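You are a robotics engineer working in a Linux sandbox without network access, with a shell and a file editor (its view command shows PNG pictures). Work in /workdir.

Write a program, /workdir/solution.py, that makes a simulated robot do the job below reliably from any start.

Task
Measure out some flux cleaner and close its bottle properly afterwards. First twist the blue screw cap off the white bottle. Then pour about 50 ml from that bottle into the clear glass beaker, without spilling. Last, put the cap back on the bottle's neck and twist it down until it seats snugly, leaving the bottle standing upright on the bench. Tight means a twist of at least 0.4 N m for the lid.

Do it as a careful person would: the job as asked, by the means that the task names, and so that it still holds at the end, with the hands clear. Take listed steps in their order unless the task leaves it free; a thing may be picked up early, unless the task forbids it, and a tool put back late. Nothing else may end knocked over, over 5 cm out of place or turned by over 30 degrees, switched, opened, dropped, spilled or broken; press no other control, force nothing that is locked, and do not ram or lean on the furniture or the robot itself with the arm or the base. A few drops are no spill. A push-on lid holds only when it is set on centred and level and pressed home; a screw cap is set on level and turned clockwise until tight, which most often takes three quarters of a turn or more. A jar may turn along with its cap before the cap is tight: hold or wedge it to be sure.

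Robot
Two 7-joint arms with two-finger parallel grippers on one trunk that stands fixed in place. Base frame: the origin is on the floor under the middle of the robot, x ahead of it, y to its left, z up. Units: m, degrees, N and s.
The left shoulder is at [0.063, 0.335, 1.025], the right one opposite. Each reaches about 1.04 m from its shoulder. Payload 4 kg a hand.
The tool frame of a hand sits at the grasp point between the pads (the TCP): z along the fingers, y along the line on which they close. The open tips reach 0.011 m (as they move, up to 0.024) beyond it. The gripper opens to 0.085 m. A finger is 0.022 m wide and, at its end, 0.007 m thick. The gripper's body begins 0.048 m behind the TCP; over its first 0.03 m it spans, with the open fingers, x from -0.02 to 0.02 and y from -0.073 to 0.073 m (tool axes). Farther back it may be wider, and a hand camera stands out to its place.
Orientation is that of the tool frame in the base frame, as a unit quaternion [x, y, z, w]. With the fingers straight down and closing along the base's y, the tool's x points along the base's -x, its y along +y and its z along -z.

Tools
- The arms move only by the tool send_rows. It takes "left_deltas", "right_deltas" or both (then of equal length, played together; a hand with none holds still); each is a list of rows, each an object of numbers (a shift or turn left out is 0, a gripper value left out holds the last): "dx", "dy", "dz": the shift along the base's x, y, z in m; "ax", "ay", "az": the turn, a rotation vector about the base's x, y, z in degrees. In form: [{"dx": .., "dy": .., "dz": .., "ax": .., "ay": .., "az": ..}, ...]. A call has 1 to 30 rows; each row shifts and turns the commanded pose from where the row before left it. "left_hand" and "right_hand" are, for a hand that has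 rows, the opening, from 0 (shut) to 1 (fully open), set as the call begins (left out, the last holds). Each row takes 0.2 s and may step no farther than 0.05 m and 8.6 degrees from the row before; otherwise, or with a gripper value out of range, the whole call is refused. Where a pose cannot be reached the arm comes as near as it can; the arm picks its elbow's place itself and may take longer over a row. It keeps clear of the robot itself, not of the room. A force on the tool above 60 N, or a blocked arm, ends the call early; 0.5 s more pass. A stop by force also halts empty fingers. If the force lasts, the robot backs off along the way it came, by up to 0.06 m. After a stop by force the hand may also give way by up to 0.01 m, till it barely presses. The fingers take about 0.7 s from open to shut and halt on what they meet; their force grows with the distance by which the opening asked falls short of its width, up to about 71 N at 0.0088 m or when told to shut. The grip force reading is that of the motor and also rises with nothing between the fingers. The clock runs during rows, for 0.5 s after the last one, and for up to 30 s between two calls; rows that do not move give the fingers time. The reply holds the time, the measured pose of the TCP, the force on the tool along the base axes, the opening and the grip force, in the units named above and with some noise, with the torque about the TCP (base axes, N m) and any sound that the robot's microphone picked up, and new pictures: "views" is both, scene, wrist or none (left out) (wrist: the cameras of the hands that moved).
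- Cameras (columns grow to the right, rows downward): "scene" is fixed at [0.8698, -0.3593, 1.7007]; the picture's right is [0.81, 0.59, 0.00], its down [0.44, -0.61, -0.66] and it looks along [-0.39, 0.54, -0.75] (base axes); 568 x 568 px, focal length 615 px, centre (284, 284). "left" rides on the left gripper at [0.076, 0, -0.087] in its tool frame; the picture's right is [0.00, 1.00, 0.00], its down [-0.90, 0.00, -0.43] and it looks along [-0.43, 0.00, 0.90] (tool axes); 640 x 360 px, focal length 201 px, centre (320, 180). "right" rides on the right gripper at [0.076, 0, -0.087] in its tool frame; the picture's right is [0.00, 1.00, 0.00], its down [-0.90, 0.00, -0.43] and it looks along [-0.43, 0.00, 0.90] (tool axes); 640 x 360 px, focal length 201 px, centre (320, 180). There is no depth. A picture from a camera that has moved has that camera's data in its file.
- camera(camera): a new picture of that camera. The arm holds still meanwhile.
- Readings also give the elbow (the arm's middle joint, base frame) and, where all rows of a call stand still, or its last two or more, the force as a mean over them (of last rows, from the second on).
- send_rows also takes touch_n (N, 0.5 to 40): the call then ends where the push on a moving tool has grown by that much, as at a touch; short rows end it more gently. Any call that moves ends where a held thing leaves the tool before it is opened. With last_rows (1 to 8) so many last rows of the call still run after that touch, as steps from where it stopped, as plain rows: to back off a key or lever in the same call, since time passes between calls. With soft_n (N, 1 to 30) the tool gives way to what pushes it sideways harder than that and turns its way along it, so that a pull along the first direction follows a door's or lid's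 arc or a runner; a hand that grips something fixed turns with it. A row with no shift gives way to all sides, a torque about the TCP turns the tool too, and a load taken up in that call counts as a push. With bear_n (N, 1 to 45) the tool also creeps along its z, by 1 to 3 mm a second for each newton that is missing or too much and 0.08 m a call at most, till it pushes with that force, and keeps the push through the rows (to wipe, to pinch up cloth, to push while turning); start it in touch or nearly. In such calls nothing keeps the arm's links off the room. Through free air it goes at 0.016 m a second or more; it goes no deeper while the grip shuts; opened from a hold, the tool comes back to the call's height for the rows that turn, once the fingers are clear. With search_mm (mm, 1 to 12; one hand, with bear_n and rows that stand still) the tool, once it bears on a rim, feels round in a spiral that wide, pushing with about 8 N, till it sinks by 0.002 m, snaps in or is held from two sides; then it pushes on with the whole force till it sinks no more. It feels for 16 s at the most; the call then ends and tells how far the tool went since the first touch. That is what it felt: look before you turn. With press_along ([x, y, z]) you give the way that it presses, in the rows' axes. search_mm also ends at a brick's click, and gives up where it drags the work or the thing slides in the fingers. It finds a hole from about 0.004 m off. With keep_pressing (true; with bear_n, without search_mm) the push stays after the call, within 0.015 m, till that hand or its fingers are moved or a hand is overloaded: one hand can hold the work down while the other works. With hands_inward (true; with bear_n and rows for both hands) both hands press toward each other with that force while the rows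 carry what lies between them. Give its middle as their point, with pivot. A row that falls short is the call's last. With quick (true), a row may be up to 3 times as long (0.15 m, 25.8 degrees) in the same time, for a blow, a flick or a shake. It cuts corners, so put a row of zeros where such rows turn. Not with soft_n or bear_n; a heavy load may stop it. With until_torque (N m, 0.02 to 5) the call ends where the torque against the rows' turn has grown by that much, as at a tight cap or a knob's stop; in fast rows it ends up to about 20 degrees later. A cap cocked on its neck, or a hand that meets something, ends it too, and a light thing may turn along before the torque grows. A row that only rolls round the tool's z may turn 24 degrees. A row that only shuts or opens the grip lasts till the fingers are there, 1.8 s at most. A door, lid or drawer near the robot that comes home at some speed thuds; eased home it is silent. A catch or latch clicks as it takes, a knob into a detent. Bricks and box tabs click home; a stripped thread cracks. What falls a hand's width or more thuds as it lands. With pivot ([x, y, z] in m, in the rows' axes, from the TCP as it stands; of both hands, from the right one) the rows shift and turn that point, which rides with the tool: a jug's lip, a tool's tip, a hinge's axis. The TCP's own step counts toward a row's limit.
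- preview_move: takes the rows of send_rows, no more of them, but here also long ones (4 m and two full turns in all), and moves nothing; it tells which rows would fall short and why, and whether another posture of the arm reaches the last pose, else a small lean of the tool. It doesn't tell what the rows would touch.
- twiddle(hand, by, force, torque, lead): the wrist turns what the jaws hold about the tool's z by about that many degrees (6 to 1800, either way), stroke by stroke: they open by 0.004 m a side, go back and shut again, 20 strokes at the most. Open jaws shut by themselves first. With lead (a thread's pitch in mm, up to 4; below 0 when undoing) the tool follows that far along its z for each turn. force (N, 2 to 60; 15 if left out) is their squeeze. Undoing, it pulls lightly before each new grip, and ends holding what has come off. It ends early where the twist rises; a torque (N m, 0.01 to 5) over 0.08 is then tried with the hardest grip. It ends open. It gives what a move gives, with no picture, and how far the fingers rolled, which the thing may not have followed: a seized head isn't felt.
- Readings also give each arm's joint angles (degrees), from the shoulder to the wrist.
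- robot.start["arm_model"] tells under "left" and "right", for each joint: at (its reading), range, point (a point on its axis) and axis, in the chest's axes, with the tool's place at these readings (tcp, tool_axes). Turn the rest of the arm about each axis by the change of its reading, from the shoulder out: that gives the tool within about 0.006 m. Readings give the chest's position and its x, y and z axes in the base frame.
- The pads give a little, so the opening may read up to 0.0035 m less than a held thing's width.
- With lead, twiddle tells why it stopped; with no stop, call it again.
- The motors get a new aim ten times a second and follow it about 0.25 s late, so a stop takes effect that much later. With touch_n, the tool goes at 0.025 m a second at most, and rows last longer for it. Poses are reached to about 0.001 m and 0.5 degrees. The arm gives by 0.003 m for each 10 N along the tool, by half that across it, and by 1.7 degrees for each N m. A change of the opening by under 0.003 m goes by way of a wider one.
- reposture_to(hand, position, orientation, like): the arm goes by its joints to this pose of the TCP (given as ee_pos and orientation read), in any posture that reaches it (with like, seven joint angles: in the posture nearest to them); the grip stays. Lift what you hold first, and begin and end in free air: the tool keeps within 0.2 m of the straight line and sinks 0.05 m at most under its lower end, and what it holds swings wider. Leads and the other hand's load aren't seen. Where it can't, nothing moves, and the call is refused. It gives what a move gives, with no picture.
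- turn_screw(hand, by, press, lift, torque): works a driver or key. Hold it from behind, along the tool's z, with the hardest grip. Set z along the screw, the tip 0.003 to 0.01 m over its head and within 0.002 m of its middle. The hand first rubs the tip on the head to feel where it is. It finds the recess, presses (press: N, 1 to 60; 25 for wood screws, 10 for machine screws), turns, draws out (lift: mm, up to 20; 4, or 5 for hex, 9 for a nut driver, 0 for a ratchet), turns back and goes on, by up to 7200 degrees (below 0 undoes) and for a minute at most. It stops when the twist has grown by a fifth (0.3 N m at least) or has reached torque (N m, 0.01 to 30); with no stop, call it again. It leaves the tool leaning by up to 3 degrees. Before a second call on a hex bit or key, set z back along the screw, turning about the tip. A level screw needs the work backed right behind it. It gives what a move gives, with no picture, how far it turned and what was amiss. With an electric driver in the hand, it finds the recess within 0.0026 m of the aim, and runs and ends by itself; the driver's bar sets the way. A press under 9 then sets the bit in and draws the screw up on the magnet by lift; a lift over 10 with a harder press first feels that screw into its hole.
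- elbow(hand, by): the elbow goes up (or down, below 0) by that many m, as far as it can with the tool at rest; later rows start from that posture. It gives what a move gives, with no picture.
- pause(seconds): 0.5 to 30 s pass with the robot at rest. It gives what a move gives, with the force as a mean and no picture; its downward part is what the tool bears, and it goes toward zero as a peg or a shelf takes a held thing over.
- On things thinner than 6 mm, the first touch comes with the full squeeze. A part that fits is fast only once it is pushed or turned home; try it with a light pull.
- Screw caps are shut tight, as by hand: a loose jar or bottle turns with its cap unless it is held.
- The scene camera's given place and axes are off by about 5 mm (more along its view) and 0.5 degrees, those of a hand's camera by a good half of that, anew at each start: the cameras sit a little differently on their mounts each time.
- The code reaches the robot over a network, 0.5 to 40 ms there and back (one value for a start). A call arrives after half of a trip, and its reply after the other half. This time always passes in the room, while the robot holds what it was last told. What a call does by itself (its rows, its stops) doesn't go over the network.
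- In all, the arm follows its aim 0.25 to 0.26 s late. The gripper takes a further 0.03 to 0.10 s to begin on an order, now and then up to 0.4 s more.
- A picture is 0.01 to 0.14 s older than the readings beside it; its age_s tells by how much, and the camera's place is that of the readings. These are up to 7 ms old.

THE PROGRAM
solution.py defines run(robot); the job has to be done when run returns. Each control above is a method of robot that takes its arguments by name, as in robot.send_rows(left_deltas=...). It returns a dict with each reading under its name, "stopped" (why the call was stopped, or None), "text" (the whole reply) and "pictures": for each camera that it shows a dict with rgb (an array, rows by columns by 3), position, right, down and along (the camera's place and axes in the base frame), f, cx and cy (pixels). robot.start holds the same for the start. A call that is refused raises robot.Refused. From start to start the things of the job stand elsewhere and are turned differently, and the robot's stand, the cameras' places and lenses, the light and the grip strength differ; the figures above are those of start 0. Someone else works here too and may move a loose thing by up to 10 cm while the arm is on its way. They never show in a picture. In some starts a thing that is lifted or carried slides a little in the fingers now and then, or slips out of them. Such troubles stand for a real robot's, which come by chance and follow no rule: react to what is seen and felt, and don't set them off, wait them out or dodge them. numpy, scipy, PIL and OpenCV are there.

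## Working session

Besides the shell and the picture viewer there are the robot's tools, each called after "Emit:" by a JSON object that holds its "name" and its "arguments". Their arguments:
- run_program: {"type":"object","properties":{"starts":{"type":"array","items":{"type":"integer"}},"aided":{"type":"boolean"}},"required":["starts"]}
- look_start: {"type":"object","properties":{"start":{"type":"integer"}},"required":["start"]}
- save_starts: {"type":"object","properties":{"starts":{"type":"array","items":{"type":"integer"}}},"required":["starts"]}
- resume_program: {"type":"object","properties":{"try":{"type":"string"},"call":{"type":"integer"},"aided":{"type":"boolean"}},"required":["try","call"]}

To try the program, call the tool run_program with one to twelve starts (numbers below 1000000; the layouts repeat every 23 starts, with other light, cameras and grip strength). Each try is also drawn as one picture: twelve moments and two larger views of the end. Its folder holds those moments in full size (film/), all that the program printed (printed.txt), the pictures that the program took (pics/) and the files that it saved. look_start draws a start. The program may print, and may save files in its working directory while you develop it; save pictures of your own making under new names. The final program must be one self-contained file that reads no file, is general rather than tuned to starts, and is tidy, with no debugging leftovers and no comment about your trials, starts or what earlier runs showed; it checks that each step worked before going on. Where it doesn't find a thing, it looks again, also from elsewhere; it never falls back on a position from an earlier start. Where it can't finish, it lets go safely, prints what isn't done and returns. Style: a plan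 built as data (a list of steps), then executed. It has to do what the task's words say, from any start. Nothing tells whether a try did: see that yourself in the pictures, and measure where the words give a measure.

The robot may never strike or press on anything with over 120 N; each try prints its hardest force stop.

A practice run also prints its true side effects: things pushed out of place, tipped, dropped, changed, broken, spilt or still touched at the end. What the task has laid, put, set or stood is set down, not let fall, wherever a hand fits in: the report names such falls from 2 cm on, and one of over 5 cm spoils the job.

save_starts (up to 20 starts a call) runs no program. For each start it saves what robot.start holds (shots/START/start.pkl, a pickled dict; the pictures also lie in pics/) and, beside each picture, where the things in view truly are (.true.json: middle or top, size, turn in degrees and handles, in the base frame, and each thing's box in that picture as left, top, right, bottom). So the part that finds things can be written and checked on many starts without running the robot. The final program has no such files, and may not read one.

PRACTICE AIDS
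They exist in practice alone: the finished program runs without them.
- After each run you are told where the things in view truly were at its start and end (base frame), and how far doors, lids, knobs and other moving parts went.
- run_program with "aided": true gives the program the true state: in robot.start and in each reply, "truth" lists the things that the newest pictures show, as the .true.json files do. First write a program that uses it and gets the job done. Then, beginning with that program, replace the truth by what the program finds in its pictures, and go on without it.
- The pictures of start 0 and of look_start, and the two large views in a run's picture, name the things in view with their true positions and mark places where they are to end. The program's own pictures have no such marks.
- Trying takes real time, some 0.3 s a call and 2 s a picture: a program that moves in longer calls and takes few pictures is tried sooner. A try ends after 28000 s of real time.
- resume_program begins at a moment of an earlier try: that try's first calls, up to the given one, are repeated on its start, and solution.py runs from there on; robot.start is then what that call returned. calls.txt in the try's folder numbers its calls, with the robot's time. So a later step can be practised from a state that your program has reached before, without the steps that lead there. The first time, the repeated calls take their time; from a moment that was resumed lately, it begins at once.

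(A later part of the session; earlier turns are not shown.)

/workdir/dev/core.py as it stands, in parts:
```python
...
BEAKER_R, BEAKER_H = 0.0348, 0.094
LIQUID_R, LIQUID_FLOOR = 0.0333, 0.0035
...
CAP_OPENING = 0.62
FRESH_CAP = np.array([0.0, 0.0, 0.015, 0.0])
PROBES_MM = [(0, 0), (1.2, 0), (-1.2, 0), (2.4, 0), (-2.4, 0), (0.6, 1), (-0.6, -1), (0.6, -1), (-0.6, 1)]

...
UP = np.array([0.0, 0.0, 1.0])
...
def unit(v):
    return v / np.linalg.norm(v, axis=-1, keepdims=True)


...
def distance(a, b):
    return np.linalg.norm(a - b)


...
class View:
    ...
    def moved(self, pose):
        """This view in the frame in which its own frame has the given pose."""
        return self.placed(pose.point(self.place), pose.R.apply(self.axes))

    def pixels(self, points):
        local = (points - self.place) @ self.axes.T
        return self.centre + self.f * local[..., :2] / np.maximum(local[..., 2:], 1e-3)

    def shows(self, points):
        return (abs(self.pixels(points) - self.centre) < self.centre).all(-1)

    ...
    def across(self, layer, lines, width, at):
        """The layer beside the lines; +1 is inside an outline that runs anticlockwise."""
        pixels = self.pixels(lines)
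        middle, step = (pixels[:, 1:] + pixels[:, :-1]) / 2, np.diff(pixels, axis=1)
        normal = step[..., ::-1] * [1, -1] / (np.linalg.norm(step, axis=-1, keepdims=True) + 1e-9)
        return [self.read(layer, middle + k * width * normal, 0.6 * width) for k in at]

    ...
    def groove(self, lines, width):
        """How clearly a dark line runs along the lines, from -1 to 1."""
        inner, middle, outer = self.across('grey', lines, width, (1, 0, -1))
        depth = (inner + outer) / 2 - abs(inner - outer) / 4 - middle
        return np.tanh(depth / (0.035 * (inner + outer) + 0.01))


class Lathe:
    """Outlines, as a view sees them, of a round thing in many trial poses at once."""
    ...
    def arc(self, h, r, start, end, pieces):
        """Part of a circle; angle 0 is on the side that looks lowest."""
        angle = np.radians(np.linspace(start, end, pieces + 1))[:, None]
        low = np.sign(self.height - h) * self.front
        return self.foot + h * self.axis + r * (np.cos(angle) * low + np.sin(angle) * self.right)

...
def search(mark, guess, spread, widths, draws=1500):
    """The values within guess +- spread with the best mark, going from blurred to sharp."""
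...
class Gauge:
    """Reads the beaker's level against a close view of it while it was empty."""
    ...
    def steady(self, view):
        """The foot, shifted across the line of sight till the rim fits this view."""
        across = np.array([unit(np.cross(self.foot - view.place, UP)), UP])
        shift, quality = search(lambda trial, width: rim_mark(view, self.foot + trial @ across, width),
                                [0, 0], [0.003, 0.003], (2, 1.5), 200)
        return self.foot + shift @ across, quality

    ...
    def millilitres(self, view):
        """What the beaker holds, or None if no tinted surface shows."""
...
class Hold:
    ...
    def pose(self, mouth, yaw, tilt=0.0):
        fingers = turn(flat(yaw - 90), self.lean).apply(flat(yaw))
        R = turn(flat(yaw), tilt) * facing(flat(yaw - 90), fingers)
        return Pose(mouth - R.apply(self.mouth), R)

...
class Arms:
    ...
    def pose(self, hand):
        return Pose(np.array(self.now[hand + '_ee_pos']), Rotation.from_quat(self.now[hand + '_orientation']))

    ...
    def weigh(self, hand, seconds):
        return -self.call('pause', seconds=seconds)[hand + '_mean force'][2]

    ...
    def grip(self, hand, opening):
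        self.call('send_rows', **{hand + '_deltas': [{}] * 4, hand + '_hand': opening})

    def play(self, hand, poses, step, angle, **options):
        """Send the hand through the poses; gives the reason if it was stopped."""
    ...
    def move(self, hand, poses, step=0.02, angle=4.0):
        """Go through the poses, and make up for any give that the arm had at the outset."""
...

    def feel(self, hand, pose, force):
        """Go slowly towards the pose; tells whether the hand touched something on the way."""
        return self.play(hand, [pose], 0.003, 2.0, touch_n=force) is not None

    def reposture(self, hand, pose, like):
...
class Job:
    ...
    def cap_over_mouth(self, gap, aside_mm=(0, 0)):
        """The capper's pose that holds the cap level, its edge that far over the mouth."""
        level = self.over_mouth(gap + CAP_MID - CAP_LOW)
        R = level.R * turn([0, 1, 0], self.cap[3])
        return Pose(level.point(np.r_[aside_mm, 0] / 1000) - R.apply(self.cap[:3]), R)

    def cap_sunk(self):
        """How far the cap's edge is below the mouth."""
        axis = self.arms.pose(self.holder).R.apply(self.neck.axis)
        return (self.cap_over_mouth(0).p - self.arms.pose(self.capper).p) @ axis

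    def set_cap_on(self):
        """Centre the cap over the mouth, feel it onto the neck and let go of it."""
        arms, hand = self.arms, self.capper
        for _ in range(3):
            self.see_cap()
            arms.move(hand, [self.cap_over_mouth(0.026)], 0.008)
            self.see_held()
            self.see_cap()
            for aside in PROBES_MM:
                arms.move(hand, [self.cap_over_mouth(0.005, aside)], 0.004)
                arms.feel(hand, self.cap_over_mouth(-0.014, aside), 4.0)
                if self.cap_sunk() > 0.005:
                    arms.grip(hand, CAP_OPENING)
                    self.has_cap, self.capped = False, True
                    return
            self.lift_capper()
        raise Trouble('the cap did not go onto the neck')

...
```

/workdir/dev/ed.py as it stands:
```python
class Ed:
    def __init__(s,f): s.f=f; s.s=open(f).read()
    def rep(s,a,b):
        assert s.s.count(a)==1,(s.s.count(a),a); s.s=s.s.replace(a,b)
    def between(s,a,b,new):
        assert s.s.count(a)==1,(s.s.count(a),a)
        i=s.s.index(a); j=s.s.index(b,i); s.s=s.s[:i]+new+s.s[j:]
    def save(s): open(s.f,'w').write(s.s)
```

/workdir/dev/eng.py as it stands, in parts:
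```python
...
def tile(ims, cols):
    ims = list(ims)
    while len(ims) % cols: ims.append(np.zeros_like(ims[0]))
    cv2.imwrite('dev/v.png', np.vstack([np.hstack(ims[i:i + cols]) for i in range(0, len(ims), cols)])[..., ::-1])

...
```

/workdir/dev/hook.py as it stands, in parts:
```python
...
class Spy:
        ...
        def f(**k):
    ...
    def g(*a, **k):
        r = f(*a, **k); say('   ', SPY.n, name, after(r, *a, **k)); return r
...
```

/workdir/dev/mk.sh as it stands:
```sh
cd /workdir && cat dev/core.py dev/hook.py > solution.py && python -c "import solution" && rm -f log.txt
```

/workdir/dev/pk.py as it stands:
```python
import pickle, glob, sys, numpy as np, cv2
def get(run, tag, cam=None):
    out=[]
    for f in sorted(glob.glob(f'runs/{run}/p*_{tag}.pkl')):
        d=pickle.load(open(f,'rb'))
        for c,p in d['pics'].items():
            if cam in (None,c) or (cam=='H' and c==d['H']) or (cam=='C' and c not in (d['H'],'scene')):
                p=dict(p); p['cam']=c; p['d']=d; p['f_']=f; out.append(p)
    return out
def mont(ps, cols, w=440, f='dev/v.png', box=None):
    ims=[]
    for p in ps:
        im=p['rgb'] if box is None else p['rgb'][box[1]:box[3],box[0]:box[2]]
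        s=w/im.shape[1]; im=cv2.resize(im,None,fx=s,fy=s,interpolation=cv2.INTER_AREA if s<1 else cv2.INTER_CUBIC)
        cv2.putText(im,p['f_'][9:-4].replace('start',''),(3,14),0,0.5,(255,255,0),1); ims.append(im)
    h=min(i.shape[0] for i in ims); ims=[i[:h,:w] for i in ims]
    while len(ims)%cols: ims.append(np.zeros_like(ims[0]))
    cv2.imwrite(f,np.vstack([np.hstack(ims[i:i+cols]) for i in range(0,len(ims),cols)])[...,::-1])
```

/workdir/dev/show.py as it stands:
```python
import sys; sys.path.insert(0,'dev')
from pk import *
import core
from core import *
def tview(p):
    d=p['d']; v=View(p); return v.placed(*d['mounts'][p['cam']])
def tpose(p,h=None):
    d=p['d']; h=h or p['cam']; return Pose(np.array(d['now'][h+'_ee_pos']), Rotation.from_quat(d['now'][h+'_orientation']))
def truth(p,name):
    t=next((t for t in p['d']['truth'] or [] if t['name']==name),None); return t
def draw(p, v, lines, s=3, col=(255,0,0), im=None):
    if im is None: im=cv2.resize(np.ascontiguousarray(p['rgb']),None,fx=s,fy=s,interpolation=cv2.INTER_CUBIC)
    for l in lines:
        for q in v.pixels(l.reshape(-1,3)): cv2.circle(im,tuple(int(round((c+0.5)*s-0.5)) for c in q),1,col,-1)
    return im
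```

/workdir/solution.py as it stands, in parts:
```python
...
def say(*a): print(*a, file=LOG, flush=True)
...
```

```bash
cd /workdir && cat > dev/t22.py <<'E'
import sys; sys.path.insert(0,'dev')
from show import *
def bview(p): return tview(p).moved(tpose(p))
runs=sys.argv[1:]
rows=[]
for run in runs:
    ps=get(run,'*view_beaker'); v0=bview(ps[0]); foot=ps[1]['d']['beaker']; g=Gauge(v0,foot); ims=[]
    for p in ps[-3:]:
        v=bview(p); f=g.steady(v)[0]+g.offset; ml=g.millilitres(v) or 0
        h=LIQUID_FLOOR+ml*1e-6/np.pi/LIQUID_R**2
        L=Lathe(v,f[None]); im=draw(p,v,[L.arc(h,LIQUID_R,0,360,40),L.arc(BEAKER_H,BEAKER_R,0,360,40)],4)
        c=(v.pixels(f+0.04*UP)*4).astype(int); x0=int(np.clip(c[0]-260,0,2560-520)); y0=int(np.clip(c[1]-260,0,1440-520))
        im=im[y0:y0+520,x0:x0+520].copy(); cv2.putText(im,f"{p['f_'][5:21]} {ml:.1f}",(3,16),0,0.6,(255,255,0),2); ims.append(im)
    rows.append(np.hstack(ims))
cv2.imwrite('dev/v.png',np.vstack(rows)[...,::-1])
E
python dev/t22.py 012_start4 012_start2 012_start1
```

```text
(no output)
```

View /workdir/dev/v.png

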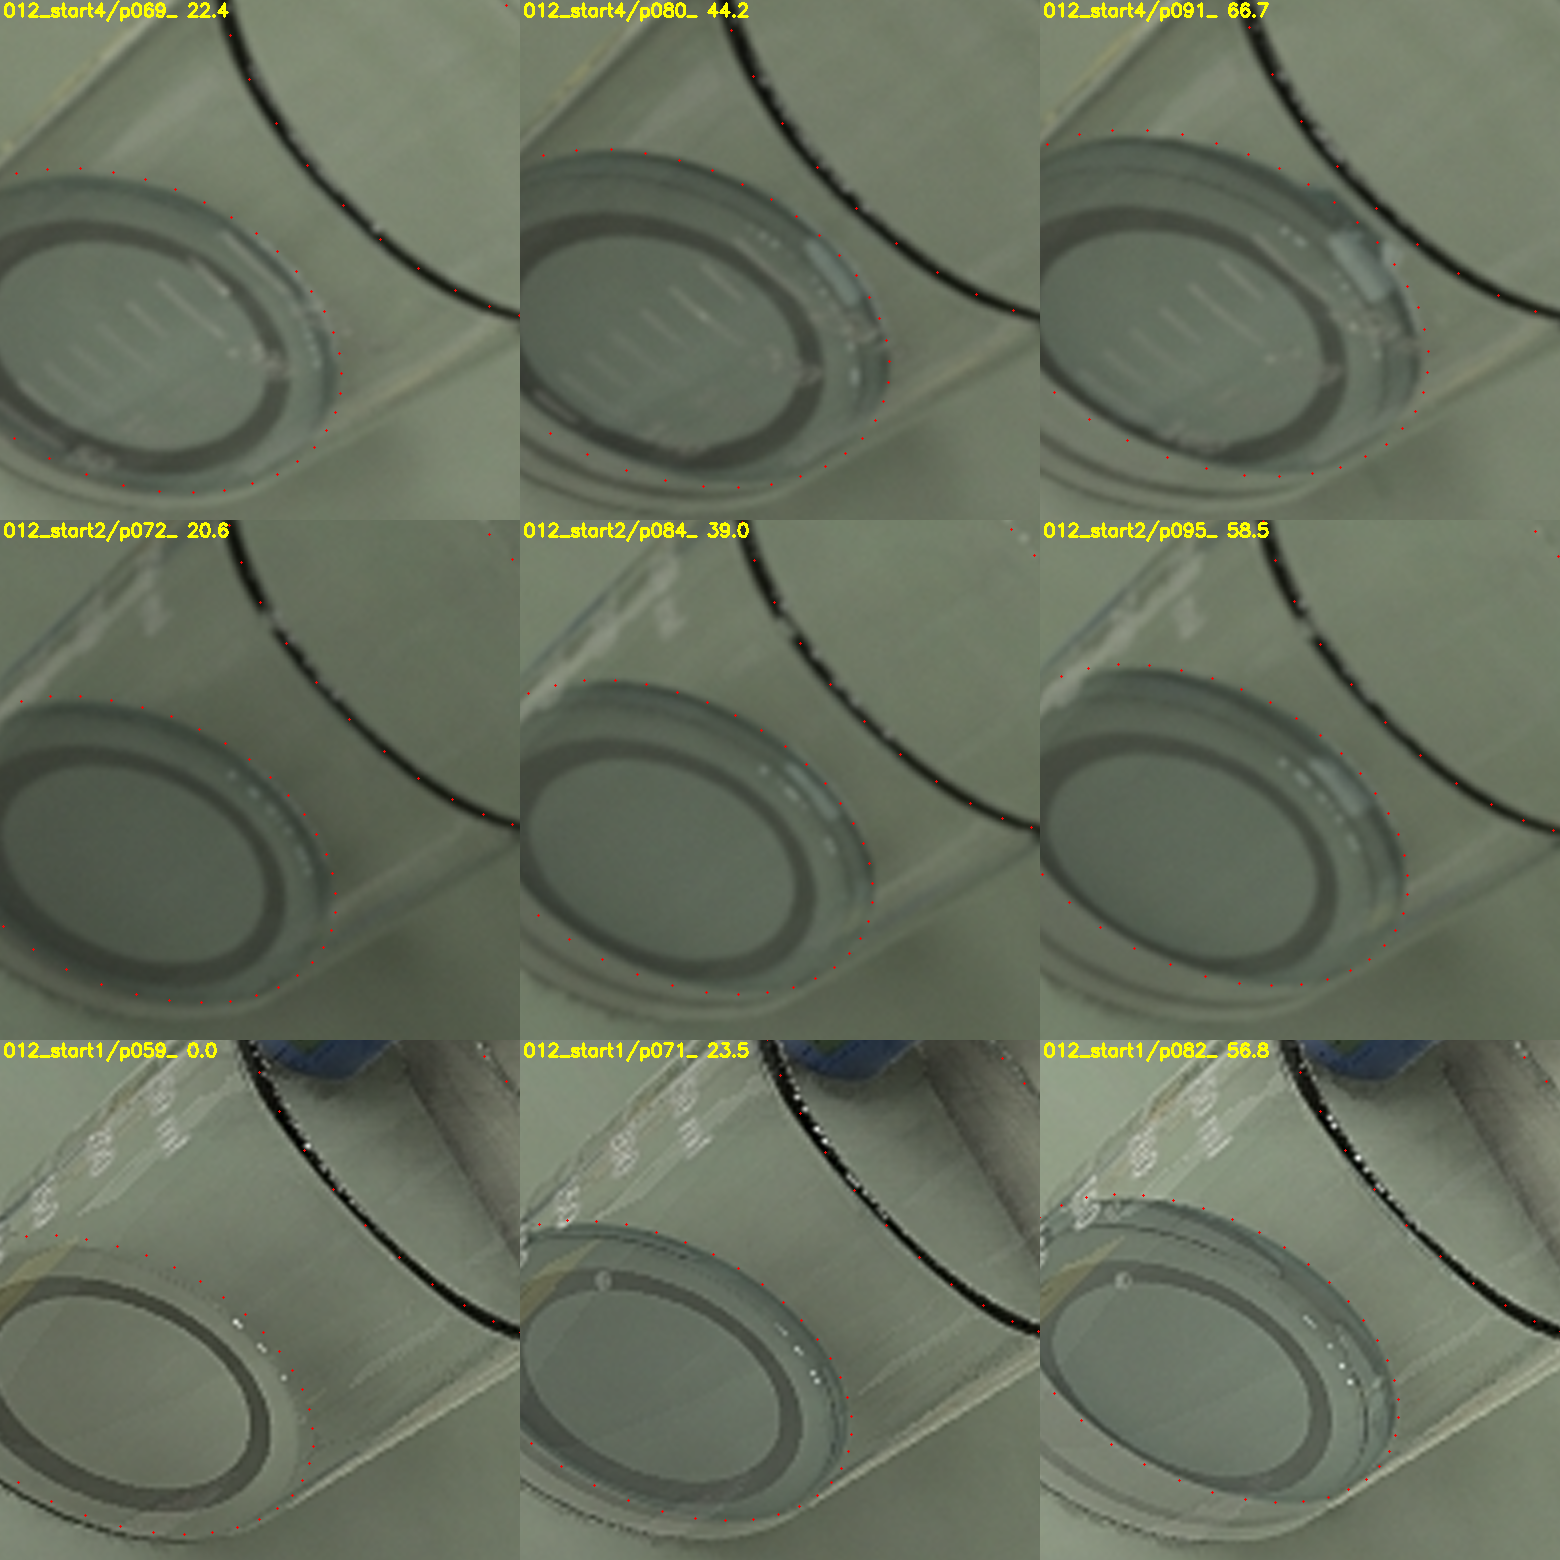

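```bash
cd /workdir && cat > dev/t23.py <<'E'
import sys,os; sys.path.insert(0,'dev')
from show import *
def bview(p): return tview(p).moved(tpose(p))
def floor(v,foot):
    def mark(t,w): return np.maximum(v.groove(Lathe(v,foot+t*[1,1,0]).arc(0,0.0245,0,360,48),1.6*w),-0.3).mean(1)
    t,q=search(mark,[0,0,0],[0.004,0.004,0],(1.5,),400); return foot+t*[1,1,0],q
def edge(v,feet,r,w=1.5):
    L=Lathe(v,feet); a=np.radians(np.linspace(0,360,91))[:,None]
    lines=L.foot+r[:,None,None]*(np.cos(a)*L.front+np.sin(a)*L.right)
    i,o=v.across('tint',lines,w,(1,-1)); return (i-o)*v.shows(lines)[:,1:]
for run in sorted(r for r in os.listdir('runs') if r[:3] in sys.argv[1:]):
    ps=get(run,'*view_beaker')
    if len(ps)<2: continue
    v0=bview(ps[0]); foot=ps[1]['d']['beaker']; g=Gauge(v0,foot); f0,q0=floor(v0,foot); out=f"{run:12s} q0 {q0:.2f} d {((f0-foot)[:2]*1000).round(1)}"
    for p in ps[1:]:
        v=bview(p); f,q=floor(v,foot)
        def mark(t,w): return np.tanh((edge(v,f+t[:,:1]*UP,t[:,1],w)-edge(v0,f0+t[:,:1]*UP,t[:,1],w))/0.06).mean(1)
        t,m=search(mark,[0.02,0.033],[0.018,0.002],(2,1.2),400)
        out+=f" | old {g.millilitres(v) or 0:.1f} new {(t[0]-LIQUID_FLOOR)*np.pi*LIQUID_R**2*1e6:.1f} r {t[1]*1000:.1f} m {m:.2f} q {q:.2f}"
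    print(out)
E
python dev/t23.py 009 010 011 012 013
```

```text
009_start6   q0 0.68 d [0.2 0. ] | old 17.9 new -1.9 r 35.0 m 0.41 q 0.50 | old 54.4 new 63.1 r 33.1 m 0.24 q 0.04
010_start2   q0 0.79 d [-0.5 -0.3] | old 13.2 new 11.3 r 32.7 m 0.33 q 0.62 | old 51.5 new 27.7 r 33.5 m 0.22 q 0.39
010_start4   q0 0.77 d [-0.  -0.2] | old 20.6 new 8.7 r 32.8 m 0.38 q 0.60 | old 54.5 new 36.1 r 34.4 m 0.33 q 0.44
010_start6   q0 0.69 d [-0.2 -0. ] | old 21.4 new 16.0 r 33.1 m 0.36 q 0.51 | old 50.3 new 38.6 r 32.7 m 0.32 q 0.10
011_start2   q0 0.80 d [-0.5 -0.3] | old 29.1 new 20.3 r 33.0 m 0.33 q 0.66 | old 40.5 new 22.8 r 33.5 m 0.28 q 0.69 | old 51.0 new 34.8 r 33.7 m 0.24 q 0.37
011_start4   q0 0.75 d [-0.4 -0.3] | old 24.8 new 14.2 r 33.4 m 0.38 q 0.63 | old 48.5 new 32.1 r 34.2 m 0.34 q 0.65
011_start6   q0 0.68 d [-0.1 -0.4] | old 17.8 new 13.7 r 32.8 m 0.40 q 0.52 | old 52.0 new 38.9 r 32.8 m 0.33 q 0.12
012_start1   q0 0.66 d [-0.4  0.1] | old 23.5 new 11.3 r 33.8 m 0.41 q 0.53 | old 56.8 new 40.0 r 33.9 m 0.34 q 0.19
012_start2   q0 0.80 d [-0.6 -0.2] | old 20.6 new 3.7 r 35.0 m 0.32 q 0.58 | old 39.0 new 28.3 r 33.7 m 0.32 q 0.65 | old 58.5 new 37.7 r 33.9 m 0.28 q 0.32
012_start3   q0 0.82 d [ 0.3 -0.3] | old 28.4 new 17.9 r 33.2 m 0.42 q 0.71 | old 47.4 new 32.0 r 33.7 m 0.42 q 0.41 | old 52.1 new 36.4 r 33.7 m 0.39 q 0.19
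012_start4   q0 0.67 d [-1.6 -0.4] | old 22.4 new 14.3 r 33.4 m 0.38 q 0.63 | old 44.2 new 34.3 r 33.5 m 0.34 q 0.67 | old 66.7 new 53.1 r 33.4 m 0.32 q 0.41
012_start6   q0 0.66 d [-0.1  0.1] | old 20.2 new 11.0 r 33.5 m 0.38 q 0.50 | old 50.0 new 39.5 r 32.8 m 0.30 q 0.08
013_start4   q0 0.77 d [ 0.2 -0.2] | old 22.7 new 11.7 r 33.0 m 0.38 q 0.60 | old 47.2 new 32.6 r 34.1 m 0.34 q 0.66 | old 49.3 new 28.6 r 33.2 m 0.33 q 0.67
013_start6   q0 0.68 d [-0.1 -0.4] | old 20.8 new 10.4 r 33.5 m 0.37 q 0.50 | old 47.6 new 36.5 r 32.9 m 0.33 q 0.23
```

```bash
cd /workdir && cat > dev/t24.py <<'E'
import sys,os; sys.path.insert(0,'dev')
from show import *
def bview(p): return tview(p).moved(tpose(p))
def rect(v,rgb,foot,S=420):
    """virtual camera looking at the beaker's floor, upright"""
    z=unit(foot+0.012*UP-v.place); x=unit(np.cross(z,UP)); y=np.cross(z,x); d=distance(foot,v.place)
    u=(np.arange(S)-S/2)/S*0.1
    pts=foot+0.012*UP+u[None,:,None]*x+u[:,None,None]*y
    px=v.pixels(pts).astype(np.float32)
    to=lambda P:(lambda l:(l[...,:2]/l[...,2:]*distance(foot+0.012*UP,v.place))/0.1*S+S/2)((P-v.place)@np.array([x,y,z]).T)
    return cv2.remap(rgb,px,None,cv2.INTER_CUBIC),to
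rows=[]
for run in sys.argv[1:]:
    ps=get(run,'*view_beaker'); v0=bview(ps[0]); foot=ps[1]['d']['beaker']; g=Gauge(v0,foot); ims=[]
    for p in [ps[0],ps[1],ps[-1]]:
        v=bview(p); f=g.steady(v)[0]+g.offset; ml=g.millilitres(v) or 0
        h=LIQUID_FLOOR+ml*1e-6/np.pi/LIQUID_R**2; L=Lathe(v,f[None])
        im,to=rect(v,np.ascontiguousarray(p['rgb']),f); im=np.clip((im.astype(float)-40)*2,0,255).astype(np.uint8)
        for l,c in ((L.arc(h,LIQUID_R,0,360,24),(255,0,0)),(L.arc(0,0.0245,0,360,16),(255,255,0))):
            for q in to(l[0]): cv2.circle(im,(int(q[0]),int(q[1])),1,c,-1)
        cv2.putText(im,f"{p['f_'][5:21]} {ml:.1f}",(3,16),0,0.6,(255,255,0),2); ims.append(im)
    t=np.ascontiguousarray(np.clip((v.layers['tint']+0.1)*700,0,255).astype(np.uint8)); ims.append(cv2.cvtColor(rect(v,t,f)[0],cv2.COLOR_GRAY2RGB))
    rows.append(np.hstack(ims))
cv2.imwrite('dev/v.png',np.vstack(rows)[...,::-1])
E
python dev/t24.py 013_start4 012_start2 013_start6
```

```text
(no output)
```

View /workdir/dev/v.png

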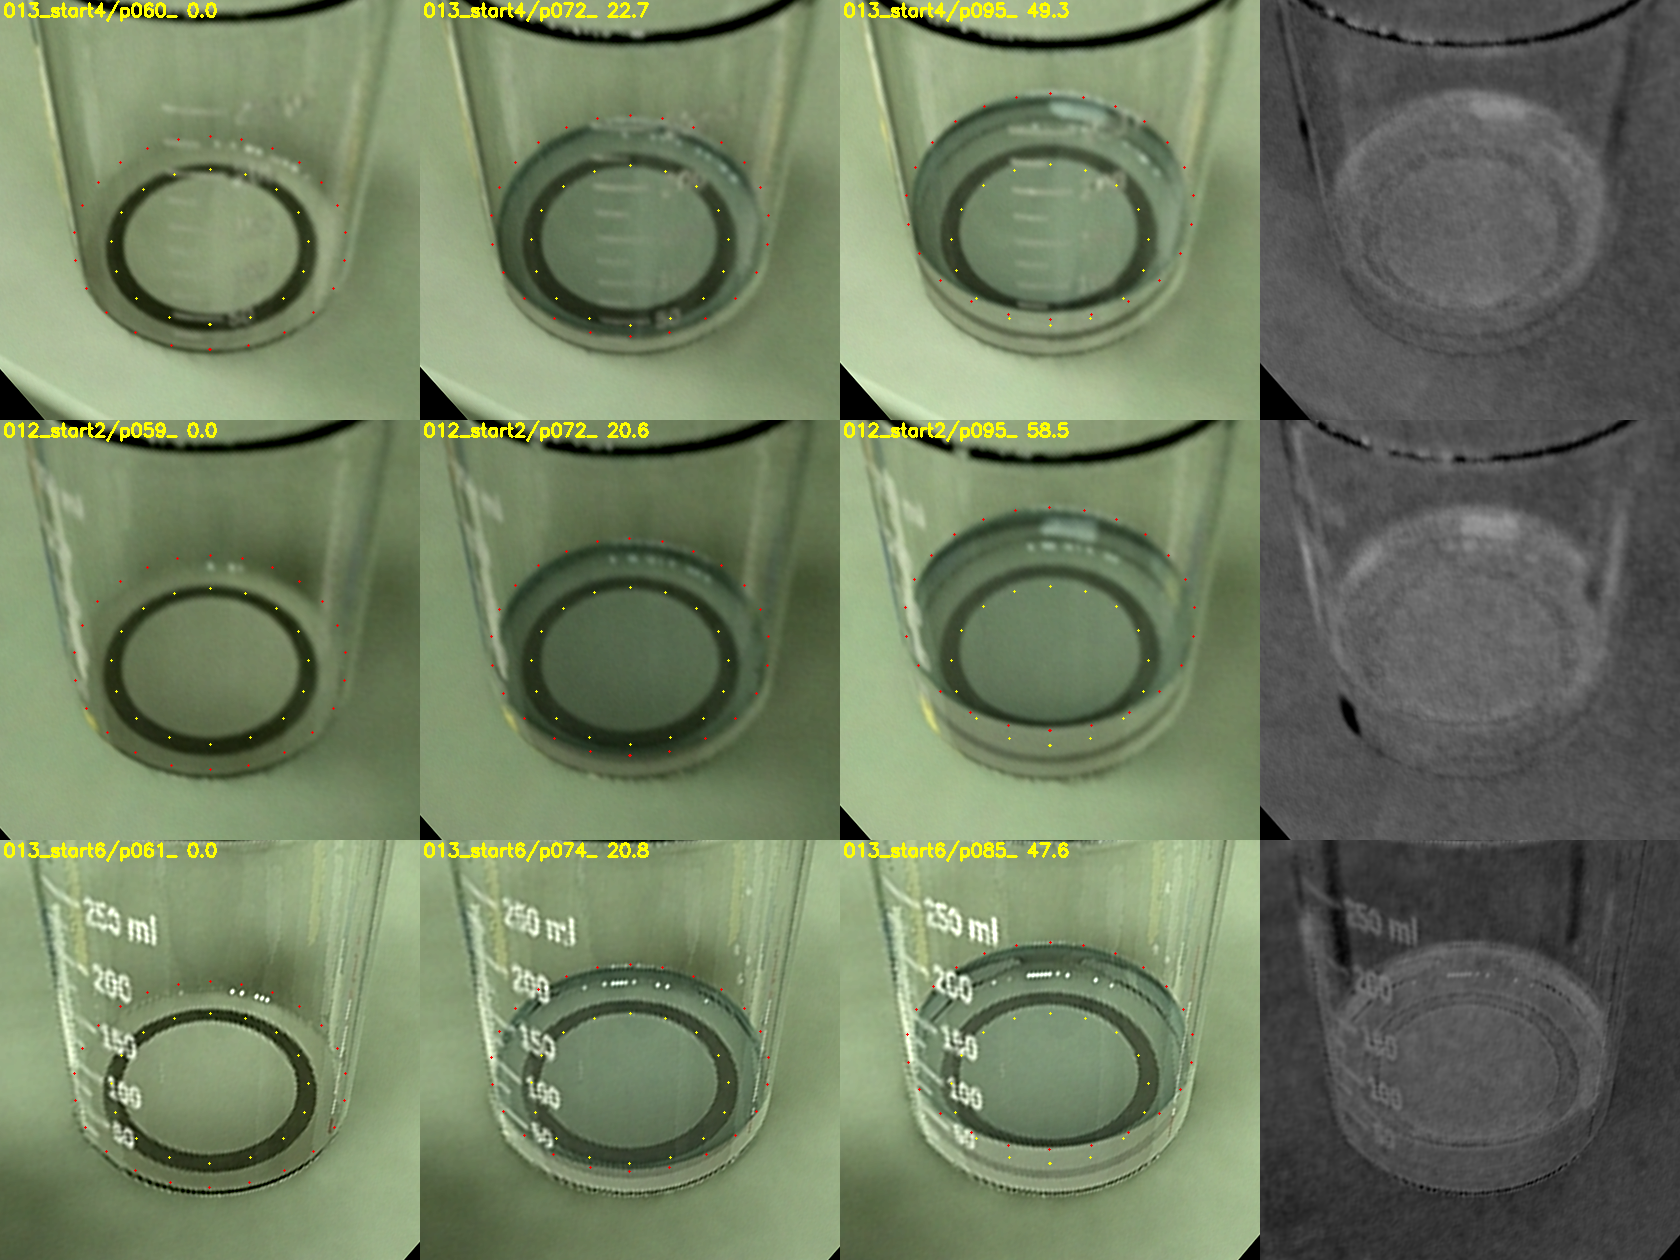

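```bash
cd /workdir && python - <<'E'
import sys; sys.path.insert(0,'dev')
from ed import Ed
e=Ed('dev/core.py')
e.rep("PROBES_MM = [(0, 0), (1.2, 0), (-1.2, 0), (2.4, 0), (-2.4, 0), (0.6, 1), (-0.6, -1), (0.6, -1), (-0.6, 1)]",
"PROBES_MM = [(x, 0) for x in (0, -1, 1, 0, -2, 2, -3, 3, -4, 4)] + [(x, y) for x in (0, -1.5, 1.5) for y in (-1.2, 1.2)]")
e.rep('''    def feel(self, hand, pose, force):
        """Go slowly towards the pose; tells whether the hand touched something on the way."""
        return self.play(hand, [pose], 0.003, 2.0, touch_n=force) is not None
''','''    def feel(self, hand, pose, force, step=0.003):
        """Go slowly towards the pose; tells whether the hand touched something on the way."""
        return self.play(hand, [pose], step, 2.0, touch_n=force) is not None
''')
e.rep('''                arms.move(hand, [self.cap_over_mouth(0.005, aside)], 0.004)
                arms.feel(hand, self.cap_over_mouth(-0.014, aside), 4.0)
                if self.cap_sunk() > 0.005:
                    arms.grip(hand, CAP_OPENING)
                    self.has_cap, self.capped = False, True
                    return
''','''                arms.move(hand, [self.cap_over_mouth(0.004, aside)], 0.004)
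                arms.feel(hand, self.cap_over_mouth(-0.014, aside), 3.5, 0.0015)
                if self.cap_sunk() > 0.005:
                    arms.grip(hand, CAP_OPENING)
                    self.has_cap, self.capped = False, True
                    return
                arms.move(hand, [self.cap_over_mouth(0.007, aside)], 0.004)
''')
e.save()
E
sh dev/mk.sh && cat >> solution.py <<'E'
# weighing calibration
_vb = Job.view_beaker
def vb(s, way):
    v = _vb(s, way)
    w = [s.arms.weigh(s.holder, 30) for _ in range(5)]
    say('WEIGHT', SPY.n, np.array(w), '%.3f' % np.mean(w))
    return v
Job.view_beaker = vb
_dose = Job.dose
def dose(s, way, tilt):
    _p = s.arms.call
    def call(control, **k):
        r = _p(control, **k)
        if control == 'pause' and k['seconds'] == 8: say('TILT %.2f' % np.degrees(np.arccos(s.arms.pose(s.holder).R.apply(s.hold.axis)[2])))
        return r
    s.arms.call = call
    try: _dose(s, way, tilt)
    finally: s.arms.call = _p
Job.dose = dose
E
```

```text
(no output)
```

Emit:
{"name": "run_program", "arguments": {"starts": [0,5,7,8,9,10], "aided": true}}

```text
start 0: the program ran to its end; ended at 967 s after 186 calls; force stops 0; side effects: none; picture: runs/014_start0/film.png
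truly, at the start (base frame, m): flux cleaner bottle middle [0.782, 0.13, 0.984], turned 20.0 degrees; lab beaker middle [0.729, -0.005, 0.947], turned -136.0 degrees
truly, at the end (base frame, m): flux cleaner bottle middle [0.781, 0.13, 0.984], turned 24.0 degrees; lab beaker middle [0.729, -0.005, 0.947], turned -136.0 degrees; lid middle [0.781, 0.13, 1.063], turned 118.0 degrees; lot card middle [0.71, 0.32, 0.9], turned -93.0 degrees; ink pad middle [0.94, 0.35, 0.908], turned -90.0 degrees; flux cleaner spray bottle trigger middle [1.06, 0.259, 1.08], turned to -0.0 degrees (shut 0.0, open 20.0); steel parts dish middle [0.76, -0.152, 0.921], turned -90.0 degrees; flux cleaner spray bottle middle [1.06, 0.228, 1.012], turned -90.0 degrees; lot card middle [0.71, 0.48, 0.9], turned -88.0 degrees; rubber stamp middle [0.91, 0.48, 0.939], turned -90.0 degrees; marker pen middle [0.72, -0.45, 0.909], turned -70.0 degrees
truly, parts that move: flux cleaner spray bottle trigger turns from 0 (shut) to 20 (open) degrees: -0 at the start, -0 to -0 on the way, -0 at the end; left side bench drawer slides from 0 (shut) to 415 (open) mm: 0 at the start, 0 to 0 on the way, 0 at the end
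Done: about 56 ml poured, cap tight, bottle standing.

start 5: the program ran to its end; ended at 747 s after 136 calls; force stops 0; side effects: none; picture: runs/014_start5/film.png
truly, at the start (base frame, m): flux cleaner bottle middle [0.651, 0.014, 0.984], turned 74.0 degrees; lab beaker middle [0.837, -0.073, 0.947], turned -96.0 degrees; lid middle [0.651, 0.014, 1.063], turned 74.0 degrees; marker pen middle [0.57, -0.3, 0.909], turned -70.0 degrees; steel parts dish middle [0.61, -0.118, 0.921], turned -90.0 degrees
truly, at the end (base frame, m): flux cleaner bottle middle [0.652, 0.013, 0.984], turned 72.0 degrees; lab beaker middle [0.837, -0.073, 0.947], turned -96.0 degrees; lid middle [0.652, 0.013, 1.063], turned 159.0 degrees; steel parts dish middle [0.61, -0.118, 0.921], turned -90.0 degrees; marker pen middle [0.57, -0.3, 0.909], turned -70.0 degrees; lot card middle [0.56, 0.47, 0.9], turned -93.0 degrees
truly, parts that move: flux cleaner spray bottle trigger turns from 0 (shut) to 20 (open) degrees: -0 at the start, -0 to -0 on the way, -0 at the end; desk fan vanes turns from 0 (shut) to 180 (open) degrees: 0 at the start, 0 to 0 on the way, 0 at the end; desk fan speed dial turns from 0 (shut) to 120 (open) degrees: 0 at the start, 0 to 0 on the way, 0 at the end
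Done: about 54 ml poured, cap tight, bottle standing.

start 7: the program ran to its end; ended at 752 s after 140 calls; force stops 0; side effects: none; picture: runs/014_start7/film.png
truly, at the start (base frame, m): flux cleaner bottle middle [0.731, 0.2, 0.984], turned 114.0 degrees; lab beaker middle [0.909, 0.193, 0.947], turned -92.0 degrees; lid middle [0.731, 0.2, 1.063], turned 114.0 degrees
truly, at the end (base frame, m): flux cleaner bottle middle [0.731, 0.2, 0.984], turned 115.0 degrees; lab beaker middle [0.909, 0.193, 0.947], turned -92.0 degrees; lid middle [0.731, 0.2, 1.063], turned -156.0 degrees; lot card middle [0.71, 0.37, 0.9], turned -93.0 degrees; ink pad middle [0.94, 0.4, 0.908], turned -90.0 degrees; flux cleaner spray bottle trigger middle [1.06, 0.295, 1.08], turned to -0.0 degrees (shut 0.0, open 20.0); steel parts dish middle [0.76, -0.116, 0.921], turned -90.0 degrees; flux cleaner spray bottle middle [1.06, 0.264, 1.012], turned -90.0 degrees; marker pen middle [0.72, -0.4, 0.909], turned -70.0 degrees; rubber stamp middle [0.91, 0.53, 0.939], turned -90.0 degrees
truly, parts that move: flux cleaner spray bottle trigger turns from 0 (shut) to 20 (open) degrees: -0 at the start, -0 to -0 on the way, -0 at the end; left side bench drawer slides from 0 (shut) to 415 (open) mm: 0 at the start, 0 to 0 on the way, 0 at the end
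Not done: pour 50 ml into the beaker (the beaker holds about 57 ml).

start 8: the program ran to its end; ended at 755 s after 142 calls; force stops 0; side effects: none; picture: runs/014_start8/film.png
truly, at the start (base frame, m): flux cleaner bottle middle [0.892, 0.23, 0.984], turned 142.0 degrees; lab beaker middle [0.687, -0.012, 0.947], turned -38.0 degrees
truly, at the end (base frame, m): flux cleaner bottle middle [0.891, 0.233, 0.984], turned 148.0 degrees; lab beaker middle [0.687, -0.012, 0.947], turned -38.0 degrees; lid middle [0.891, 0.233, 1.064], turned -129.0 degrees; flux cleaner spray bottle trigger middle [1.027, 0.241, 1.08], turned to -0.0 degrees (shut 0.0, open 20.0); flux cleaner spray bottle middle [1.027, 0.21, 1.012], turned -90.0 degrees; lot card middle [0.71, 0.37, 0.9], turned -93.0 degrees; ink pad middle [0.94, 0.4, 0.908], turned -90.0 degrees; rubber stamp middle [0.91, 0.53, 0.939], turned -90.0 degrees; marker pen middle [0.72, -0.4, 0.909], turned -70.0 degrees
truly, parts that move: flux cleaner spray bottle trigger turns from 0 (shut) to 20 (open) degrees: -0 at the start, -0 to -0 on the way, -0 at the end; left side bench drawer slides from 0 (shut) to 415 (open) mm: 0 at the start, 0 to 0 on the way, 0 at the end
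Done: about 55 ml poured, cap tight, bottle standing.

start 9: the program ran to its end; ended at 758 s after 143 calls; force stops 0; side effects: none; picture: runs/014_start9/film.png
truly, at the start (base frame, m): flux cleaner bottle middle [0.84, 0.088, 0.984], turned 135.0 degrees; lab beaker middle [0.957, -0.022, 0.947], turned -124.0 degrees; lot card middle [0.56, 0.37, 0.9], turned -93.0 degrees; marker pen middle [0.57, -0.4, 0.909], turned -70.0 degrees
truly, at the end (base frame, m): flux cleaner bottle middle [0.84, 0.088, 0.984], turned 134.0 degrees; lab beaker middle [0.957, -0.022, 0.947], turned -124.0 degrees; lid middle [0.84, 0.088, 1.064], turned -140.0 degrees; steel parts dish middle [0.755, -0.17, 0.921], turned -90.0 degrees; flux cleaner spray bottle trigger middle [1.055, 0.241, 1.08], turned to -0.0 degrees (shut 0.0, open 20.0); flux cleaner spray bottle middle [1.055, 0.21, 1.012], turned -90.0 degrees; lot card middle [0.56, 0.37, 0.9], turned -93.0 degrees; lot card middle [0.56, 0.53, 0.9], turned -88.0 degrees; ink pad middle [0.79, 0.4, 0.908], turned -90.0 degrees
truly, parts that move: flux cleaner spray bottle trigger turns from 0 (shut) to 20 (open) degrees: -0 at the start, -0 to -0 on the way, -0 at the end
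Done: about 50 ml poured, cap tight, bottle standing.

start 10: the program ran to its end; ended at 1150 s after 231 calls; force stops 0; side effects: none; picture: runs/014_start10/film.png
truly, at the start (base frame, m): flux cleaner bottle middle [0.837, -0.059, 0.984], turned 87.0 degrees; lab beaker middle [0.873, 0.041, 0.947], turned -87.0 degrees
truly, at the end (base frame, m): flux cleaner bottle middle [0.754, 0.14, 0.984], turned 74.0 degrees; lab beaker middle [0.873, 0.041, 0.947], turned -87.0 degrees; lid middle [0.754, 0.14, 1.063], turned 99.0 degrees; flux cleaner spray bottle trigger middle [0.982, 0.141, 1.08], turned to -0.0 degrees (shut 0.0, open 20.0); lot card middle [0.71, 0.27, 0.9], turned -93.0 degrees; flux cleaner spray bottle middle [0.982, 0.11, 1.012], turned -90.0 degrees; ink pad middle [0.94, 0.3, 0.908], turned -90.0 degrees; steel parts dish middle [0.682, -0.27, 0.921], turned -90.0 degrees; lot card middle [0.71, 0.43, 0.9], turned -88.0 degrees
truly, parts that move: flux cleaner spray bottle trigger turns from 0 (shut) to 20 (open) degrees: -0 at the start, -0 to -0 on the way, -0 at the end; right side bench drawer slides from 0 (shut) to 415 (open) mm: 0 at the start, 0 to 0 on the way, 0 at the end; parts scale tare button slides from 0 (shut) to 2 (open) mm: -0 at the start, -0 to -0 on the way, -0 at the end
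Not done: stand the bottle on the bench (the right hand fell short of its pose).
```

```bash
cd /workdir; for k in 0 5 7 8 9 10; do echo == $k; grep -E "WEIGHT|TILT|milli|TROUBLE|IN HAND|MOVED|cap_sunk|twiddle|heard|Error" runs/014_start$k/log.txt | sed 's/stopped in row.*//' | cut -c1-170; done
```

```text
== 0
22 34.4 take_bottle send_rows  flux IN HAND [-3.8  0.4  0.1] tilt 0;  
23 36.6 take_bottle send_rows  flux IN HAND [-33.5  -0.3   6.1] tilt 0;  
!!! TROUBLE 25 Slipped ('the bottle has slid too far in the fingers',) ['take_bottle', 'check_hold'] [13.2, 40.2, -8.4, 104.6, -14.7, -44.1, 13.9] [14.9, -14.0, 6.0, 92.9
41 61.6 take_bottle send_rows  flux IN HAND [-3.  -0.1  1. ] tilt 0;  
46 71.6 present/carry send_rows  flux IN HAND [-10.9  -0.1  -0.7] tilt 3;  
60 135.4 take_cap_off/twist twiddle  lid IN HAND [ 0.1 -0.5 14.7] tilt 22; it has come off its thread and is still held ['fingers rolled: -391.0', 'strokes: 4']
70 151.5 go_to_beaker/carry send_rows  flux IN HAND [-14.4  -0.5  -0.7] tilt 1;  
WEIGHT 81 [2.43 2.39 2.43 2.44 2.44] 2.426
TILT 82.93
WEIGHT 98 [2.16 2.17 2.17 2.28 2.23] 2.202
    98 millilitres 28.846994494331494 tilt 82.64 rim 0.52/0.55 peak 0.46
TILT 83.99
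WEIGHT 114 [2.06 2.04 2.09 2.14 2.04] 2.074
    114 millilitres 42.792220801726906 tilt 84.00 rim 0.51/0.55 peak 0.44
TILT 84.60
WEIGHT 130 [1.97 1.97 1.98 2.   1.94] 1.972
    130 millilitres 56.056180769882126 tilt 84.47 rim 0.55/0.55 peak 0.38
131 864.3 present/carry send_rows  lid IN HAND [ 0.3 -0.3 11.9] tilt 45;  
136 874.8 recap/bring_capper send_rows  lid IN HAND [ 0.3 -0.2  7.5] tilt 22;  
    145 cap_sunk 0.7 true lid-bottle [12.79 -0.18 -4.26]
    148 cap_sunk 0.9 true lid-bottle [12.3   0.69 -3.31]
    151 cap_sunk 0.4 true lid-bottle [11.62  0.92 -4.85]
    154 cap_sunk 0.4 true lid-bottle [12.17 -1.21 -4.11]
    157 cap_sunk 9.7 true lid-bottle [ 3.84 -0.42  0.54]
163 925.5 tighten/twist twiddle  the twist at the wrist rose to the torque asked for ['fingers rolled: 251.0', 'strokes: 3']
== 5
22 36.9 take_bottle send_rows  flux IN HAND [-4.5 -0.  -0.4] tilt 0;  
38 80.7 take_cap_off/twist twiddle  lid IN HAND [-0.3  0.3 16.6] tilt 22; it has come off its thread and is still held ['fingers rolled: -301.0', 'strokes: 3']
WEIGHT 60 [2.38 2.49 2.4  2.43 2.45] 2.430
TILT 82.52
WEIGHT 77 [2.21 2.21 2.25 2.21 2.23] 2.222
    77 millilitres 17.119373667819826 tilt 82.64 rim 0.48/0.50 peak 0.52
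TILT 84.56
WEIGHT 93 [1.97 1.97 1.98 1.91 2.  ] 1.966
    93 millilitres 53.89309206867164 tilt 84.57 rim 0.48/0.50 peak 0.54
    108 cap_sunk 7.8 true lid-bottle [ 3.64  0.5  -1.11]
114 709.8 tighten/twist twiddle  the twist at the wrist rose to the torque asked for ['fingers rolled: 248.0', 'strokes: 4']
== 7
22 35.0 take_bottle send_rows  flux IN HAND [-4.  -0.1 -0.8] tilt 0;  
27 45.8 present/carry send_rows  flux IN HAND [-13.2  -0.   -2.2] tilt 3;  
40 107.1 take_cap_off/twist twiddle  lid IN HAND [-0.7  0.2 16. ] tilt 22; it has come off its thread and is still held ['fingers rolled: -391.0', 'strokes: 4']
WEIGHT 62 [2.48 2.45 2.45 2.47 2.45] 2.460
TILT 82.47
WEIGHT 79 [2.16 2.17 2.26 2.23 2.21] 2.206
    79 millilitres 19.314449484213018 tilt 82.64 rim 0.48/0.47 peak 0.40
TILT 84.67
WEIGHT 95 [1.93 1.96 1.93 1.96 1.95] 1.946
    95 millilitres 57.44974660519434 tilt 84.57 rim 0.44/0.47 peak 0.36
!!! TROUBLE 95 Trouble ('the beaker holds about 57 ml',) ['pour'] [59.5, 70.4, 73.9, 91.9, -50.9, -8.9, 41.8] [0.3, -13.8, -3.8, 93.0, 18.2, 60.6, 152.3]
96 662.5 present/carry send_rows  flux IN HAND [-16.3  -0.1  -3.7] tilt 0;  
    110 cap_sunk -1.3 true lid-bottle [13.27 -0.81 -1.97]
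    113 cap_sunk 8.5 true lid-bottle [ 3.96 -0.14 -0.53]
119 711.6 tighten/twist twiddle  the twist at the wrist rose to the torque asked for ['fingers rolled: 263.0', 'strokes: 3']
== 8
23 36.3 take_bottle send_rows  flux IN HAND [-3.6 -0.5 -1. ] tilt 0;  
41 111.0 take_cap_off/twist twiddle  lid IN HAND [-0.5 -0.4 16. ] tilt 21; it has come off its thread and is still held ['fingers rolled: -391.0', 'strokes: 4']
WEIGHT 63 [2.43 2.39 2.46 2.45 2.54] 2.454
TILT 82.52
WEIGHT 80 [2.21 2.22 2.22 2.2  2.23] 2.216
    80 millilitres 23.45648409703872 tilt 82.64 rim 0.41/0.40 peak 0.49
TILT 84.53
WEIGHT 97 [2.02 2.   1.99 2.   1.97] 1.996
    97 millilitres 54.60637167832962 tilt 84.35 rim 0.40/0.40 peak 0.33
    114 cap_sunk 8.2 true lid-bottle [ 2.5  -0.63 -1.22]
120 711.8 tighten/twist twiddle  the twist at the wrist rose to the torque asked for ['fingers rolled: 262.0', 'strokes: 3']
== 9
22 35.1 take_bottle send_rows  flux IN HAND [-3.9  0.2 -1.1] tilt 0;  
27 43.6 present/carry send_rows  flux IN HAND [-11.8   0.2  -2.7] tilt 3;  
40 79.0 take_cap_off/twist twiddle  lid IN HAND [-0.9 -0.1 16.8] tilt 22; it has come off its thread and is still held ['fingers rolled: -301.0', 'strokes: 3']
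43 88.3 take_cap_off/lift_capper send_rows  lid IN HAND [-1.5 -0.3 12.3] tilt 23;  
51 105.0 go_to_beaker/carry send_rows  flux IN HAND [-14.4  -0.2  -2.8] tilt 1;  
WEIGHT 63 [2.41 2.43 2.47 2.45 2.43] 2.438
TILT 82.60
WEIGHT 80 [2.25 2.25 2.22 2.26 2.19] 2.234
    80 millilitres 23.064164124760747 tilt 82.64 rim 0.73/0.74 peak 0.52
TILT 84.31
89 484.4 pour/view_beaker send_rows  flux IN HAND [-16.   -0.4  -7.8] tilt 60;  
WEIGHT 96 [2.   1.98 1.99 2.01 2.01] 1.998
    96 millilitres 49.567571463444835 tilt 84.37 rim 0.75/0.74 peak 0.51
    112 cap_sunk 0.5 true lid-bottle [11.72  0.04 -4.48]
    115 cap_sunk 9.3 true lid-bottle [ 4.    0.06 -0.58]
121 724.7 tighten/twist twiddle  the twist at the wrist rose to the torque asked for ['fingers rolled: 238.0', 'strokes: 6']
== 10
26 34.6 take_bottle send_rows  flux IN HAND [-4.  -0.3  0.1] tilt 0;  
43 79.8 take_cap_off/twist twiddle  lid IN HAND [-0.4  0.2 15.5] tilt 21; it has come off its thread and is still held ['fingers rolled: -301.0', 'strokes: 3']
46 89.3 take_cap_off/lift_capper send_rows  lid IN HAND [-1.1  0.   6.9] tilt 22;  
57 110.5 pour/go_to_beaker send_rows  flux IN HAND [-5.8  0.2 -2.5] tilt 60;  
WEIGHT 69 [2.41 2.41 2.44 2.43 2.47] 2.432
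TILT 82.46
WEIGHT 87 [2.22 2.3  2.25 2.27 2.18] 2.244
    87 millilitres 21.037147646042847 tilt 82.64 rim 0.58/0.58 peak 0.48
88 467.4 dose/dose send_rows  flux IN HAND [-10.2   0.4  -4.8] tilt 72;  
TILT 84.49
WEIGHT 104 [2.04 1.93 1.96 1.98 2.  ] 1.982
    104 millilitres 46.20413997293785 tilt 84.50 rim 0.63/0.58 peak 0.47
TILT 84.79
WEIGHT 121 [2.04 2.01 1.99 1.98 1.95] 1.994
    121 millilitres 47.51954608367987 tilt 84.75 rim 0.67/0.58 peak 0.47
137 841.8 recap/set_cap_on send_rows  lid IN HAND [-0.3 -0.   3.4] tilt 22;  
    138 cap_sunk 2.7 true lid-bottle [11.39 -0.13 -5.49]
    141 cap_sunk 3.2 true lid-bottle [11.53 -0.2  -4.64]
    144 cap_sunk 2.6 true lid-bottle [10.71 -0.96 -7.84]
    147 cap_sunk 2.5 true lid-bottle [11.22 -0.67 -5.54]
    150 cap_sunk 1.9 true lid-bottle [13.67  0.81 -3.38]
151 862.8 recap/set_cap_on send_rows  lid IN HAND [-0.3  0.  -0.1] tilt 21;  
    153 cap_sunk 6.0 true lid-bottle [10.5   0.74 -6.1 ]
159 932.2 tighten/twist twiddle   ['fingers rolled: 750.0', 'strokes: 5']
167 1001.7 tighten/twist twiddle   ['fingers rolled: 770.0', 'strokes: 5']
177 1024.3 take_cap_off/twist twiddle  lid IN HAND [-1.5 -0.2 16.3] tilt 21; it has come off its thread and is still held ['fingers rolled: -290.0', 'strokes: 2']
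180 1033.7 take_cap_off/lift_capper send_rows  lid IN HAND [-0.4  0.1 10.7] tilt 21;  
    195 cap_sunk 0.9 true lid-bottle [11.08 -0.53 -5.91]
    198 cap_sunk 1.0 true lid-bottle [11.87  0.43 -5.55]
    201 cap_sunk 0.7 true lid-bottle [11.39  0.23 -7.26]
    204 cap_sunk 0.7 true lid-bottle [11.15  0.37 -4.43]
    207 cap_sunk 10.0 true lid-bottle [ 3.57  0.01 -1.07]
213 1110.2 tighten/twist twiddle  the twist at the wrist rose to the torque asked for ['fingers rolled: 267.0', 'strokes: 4']
!!! TROUBLE 224 Trouble ('the right hand fell short of its pose',) ['put_bottle_down', 'carry'] [-22.6, -14.1, -18.7, 92.1, 8.3, 59.0, 161.1] [-4.0, 79.5, -104.0, 64.7, -
```

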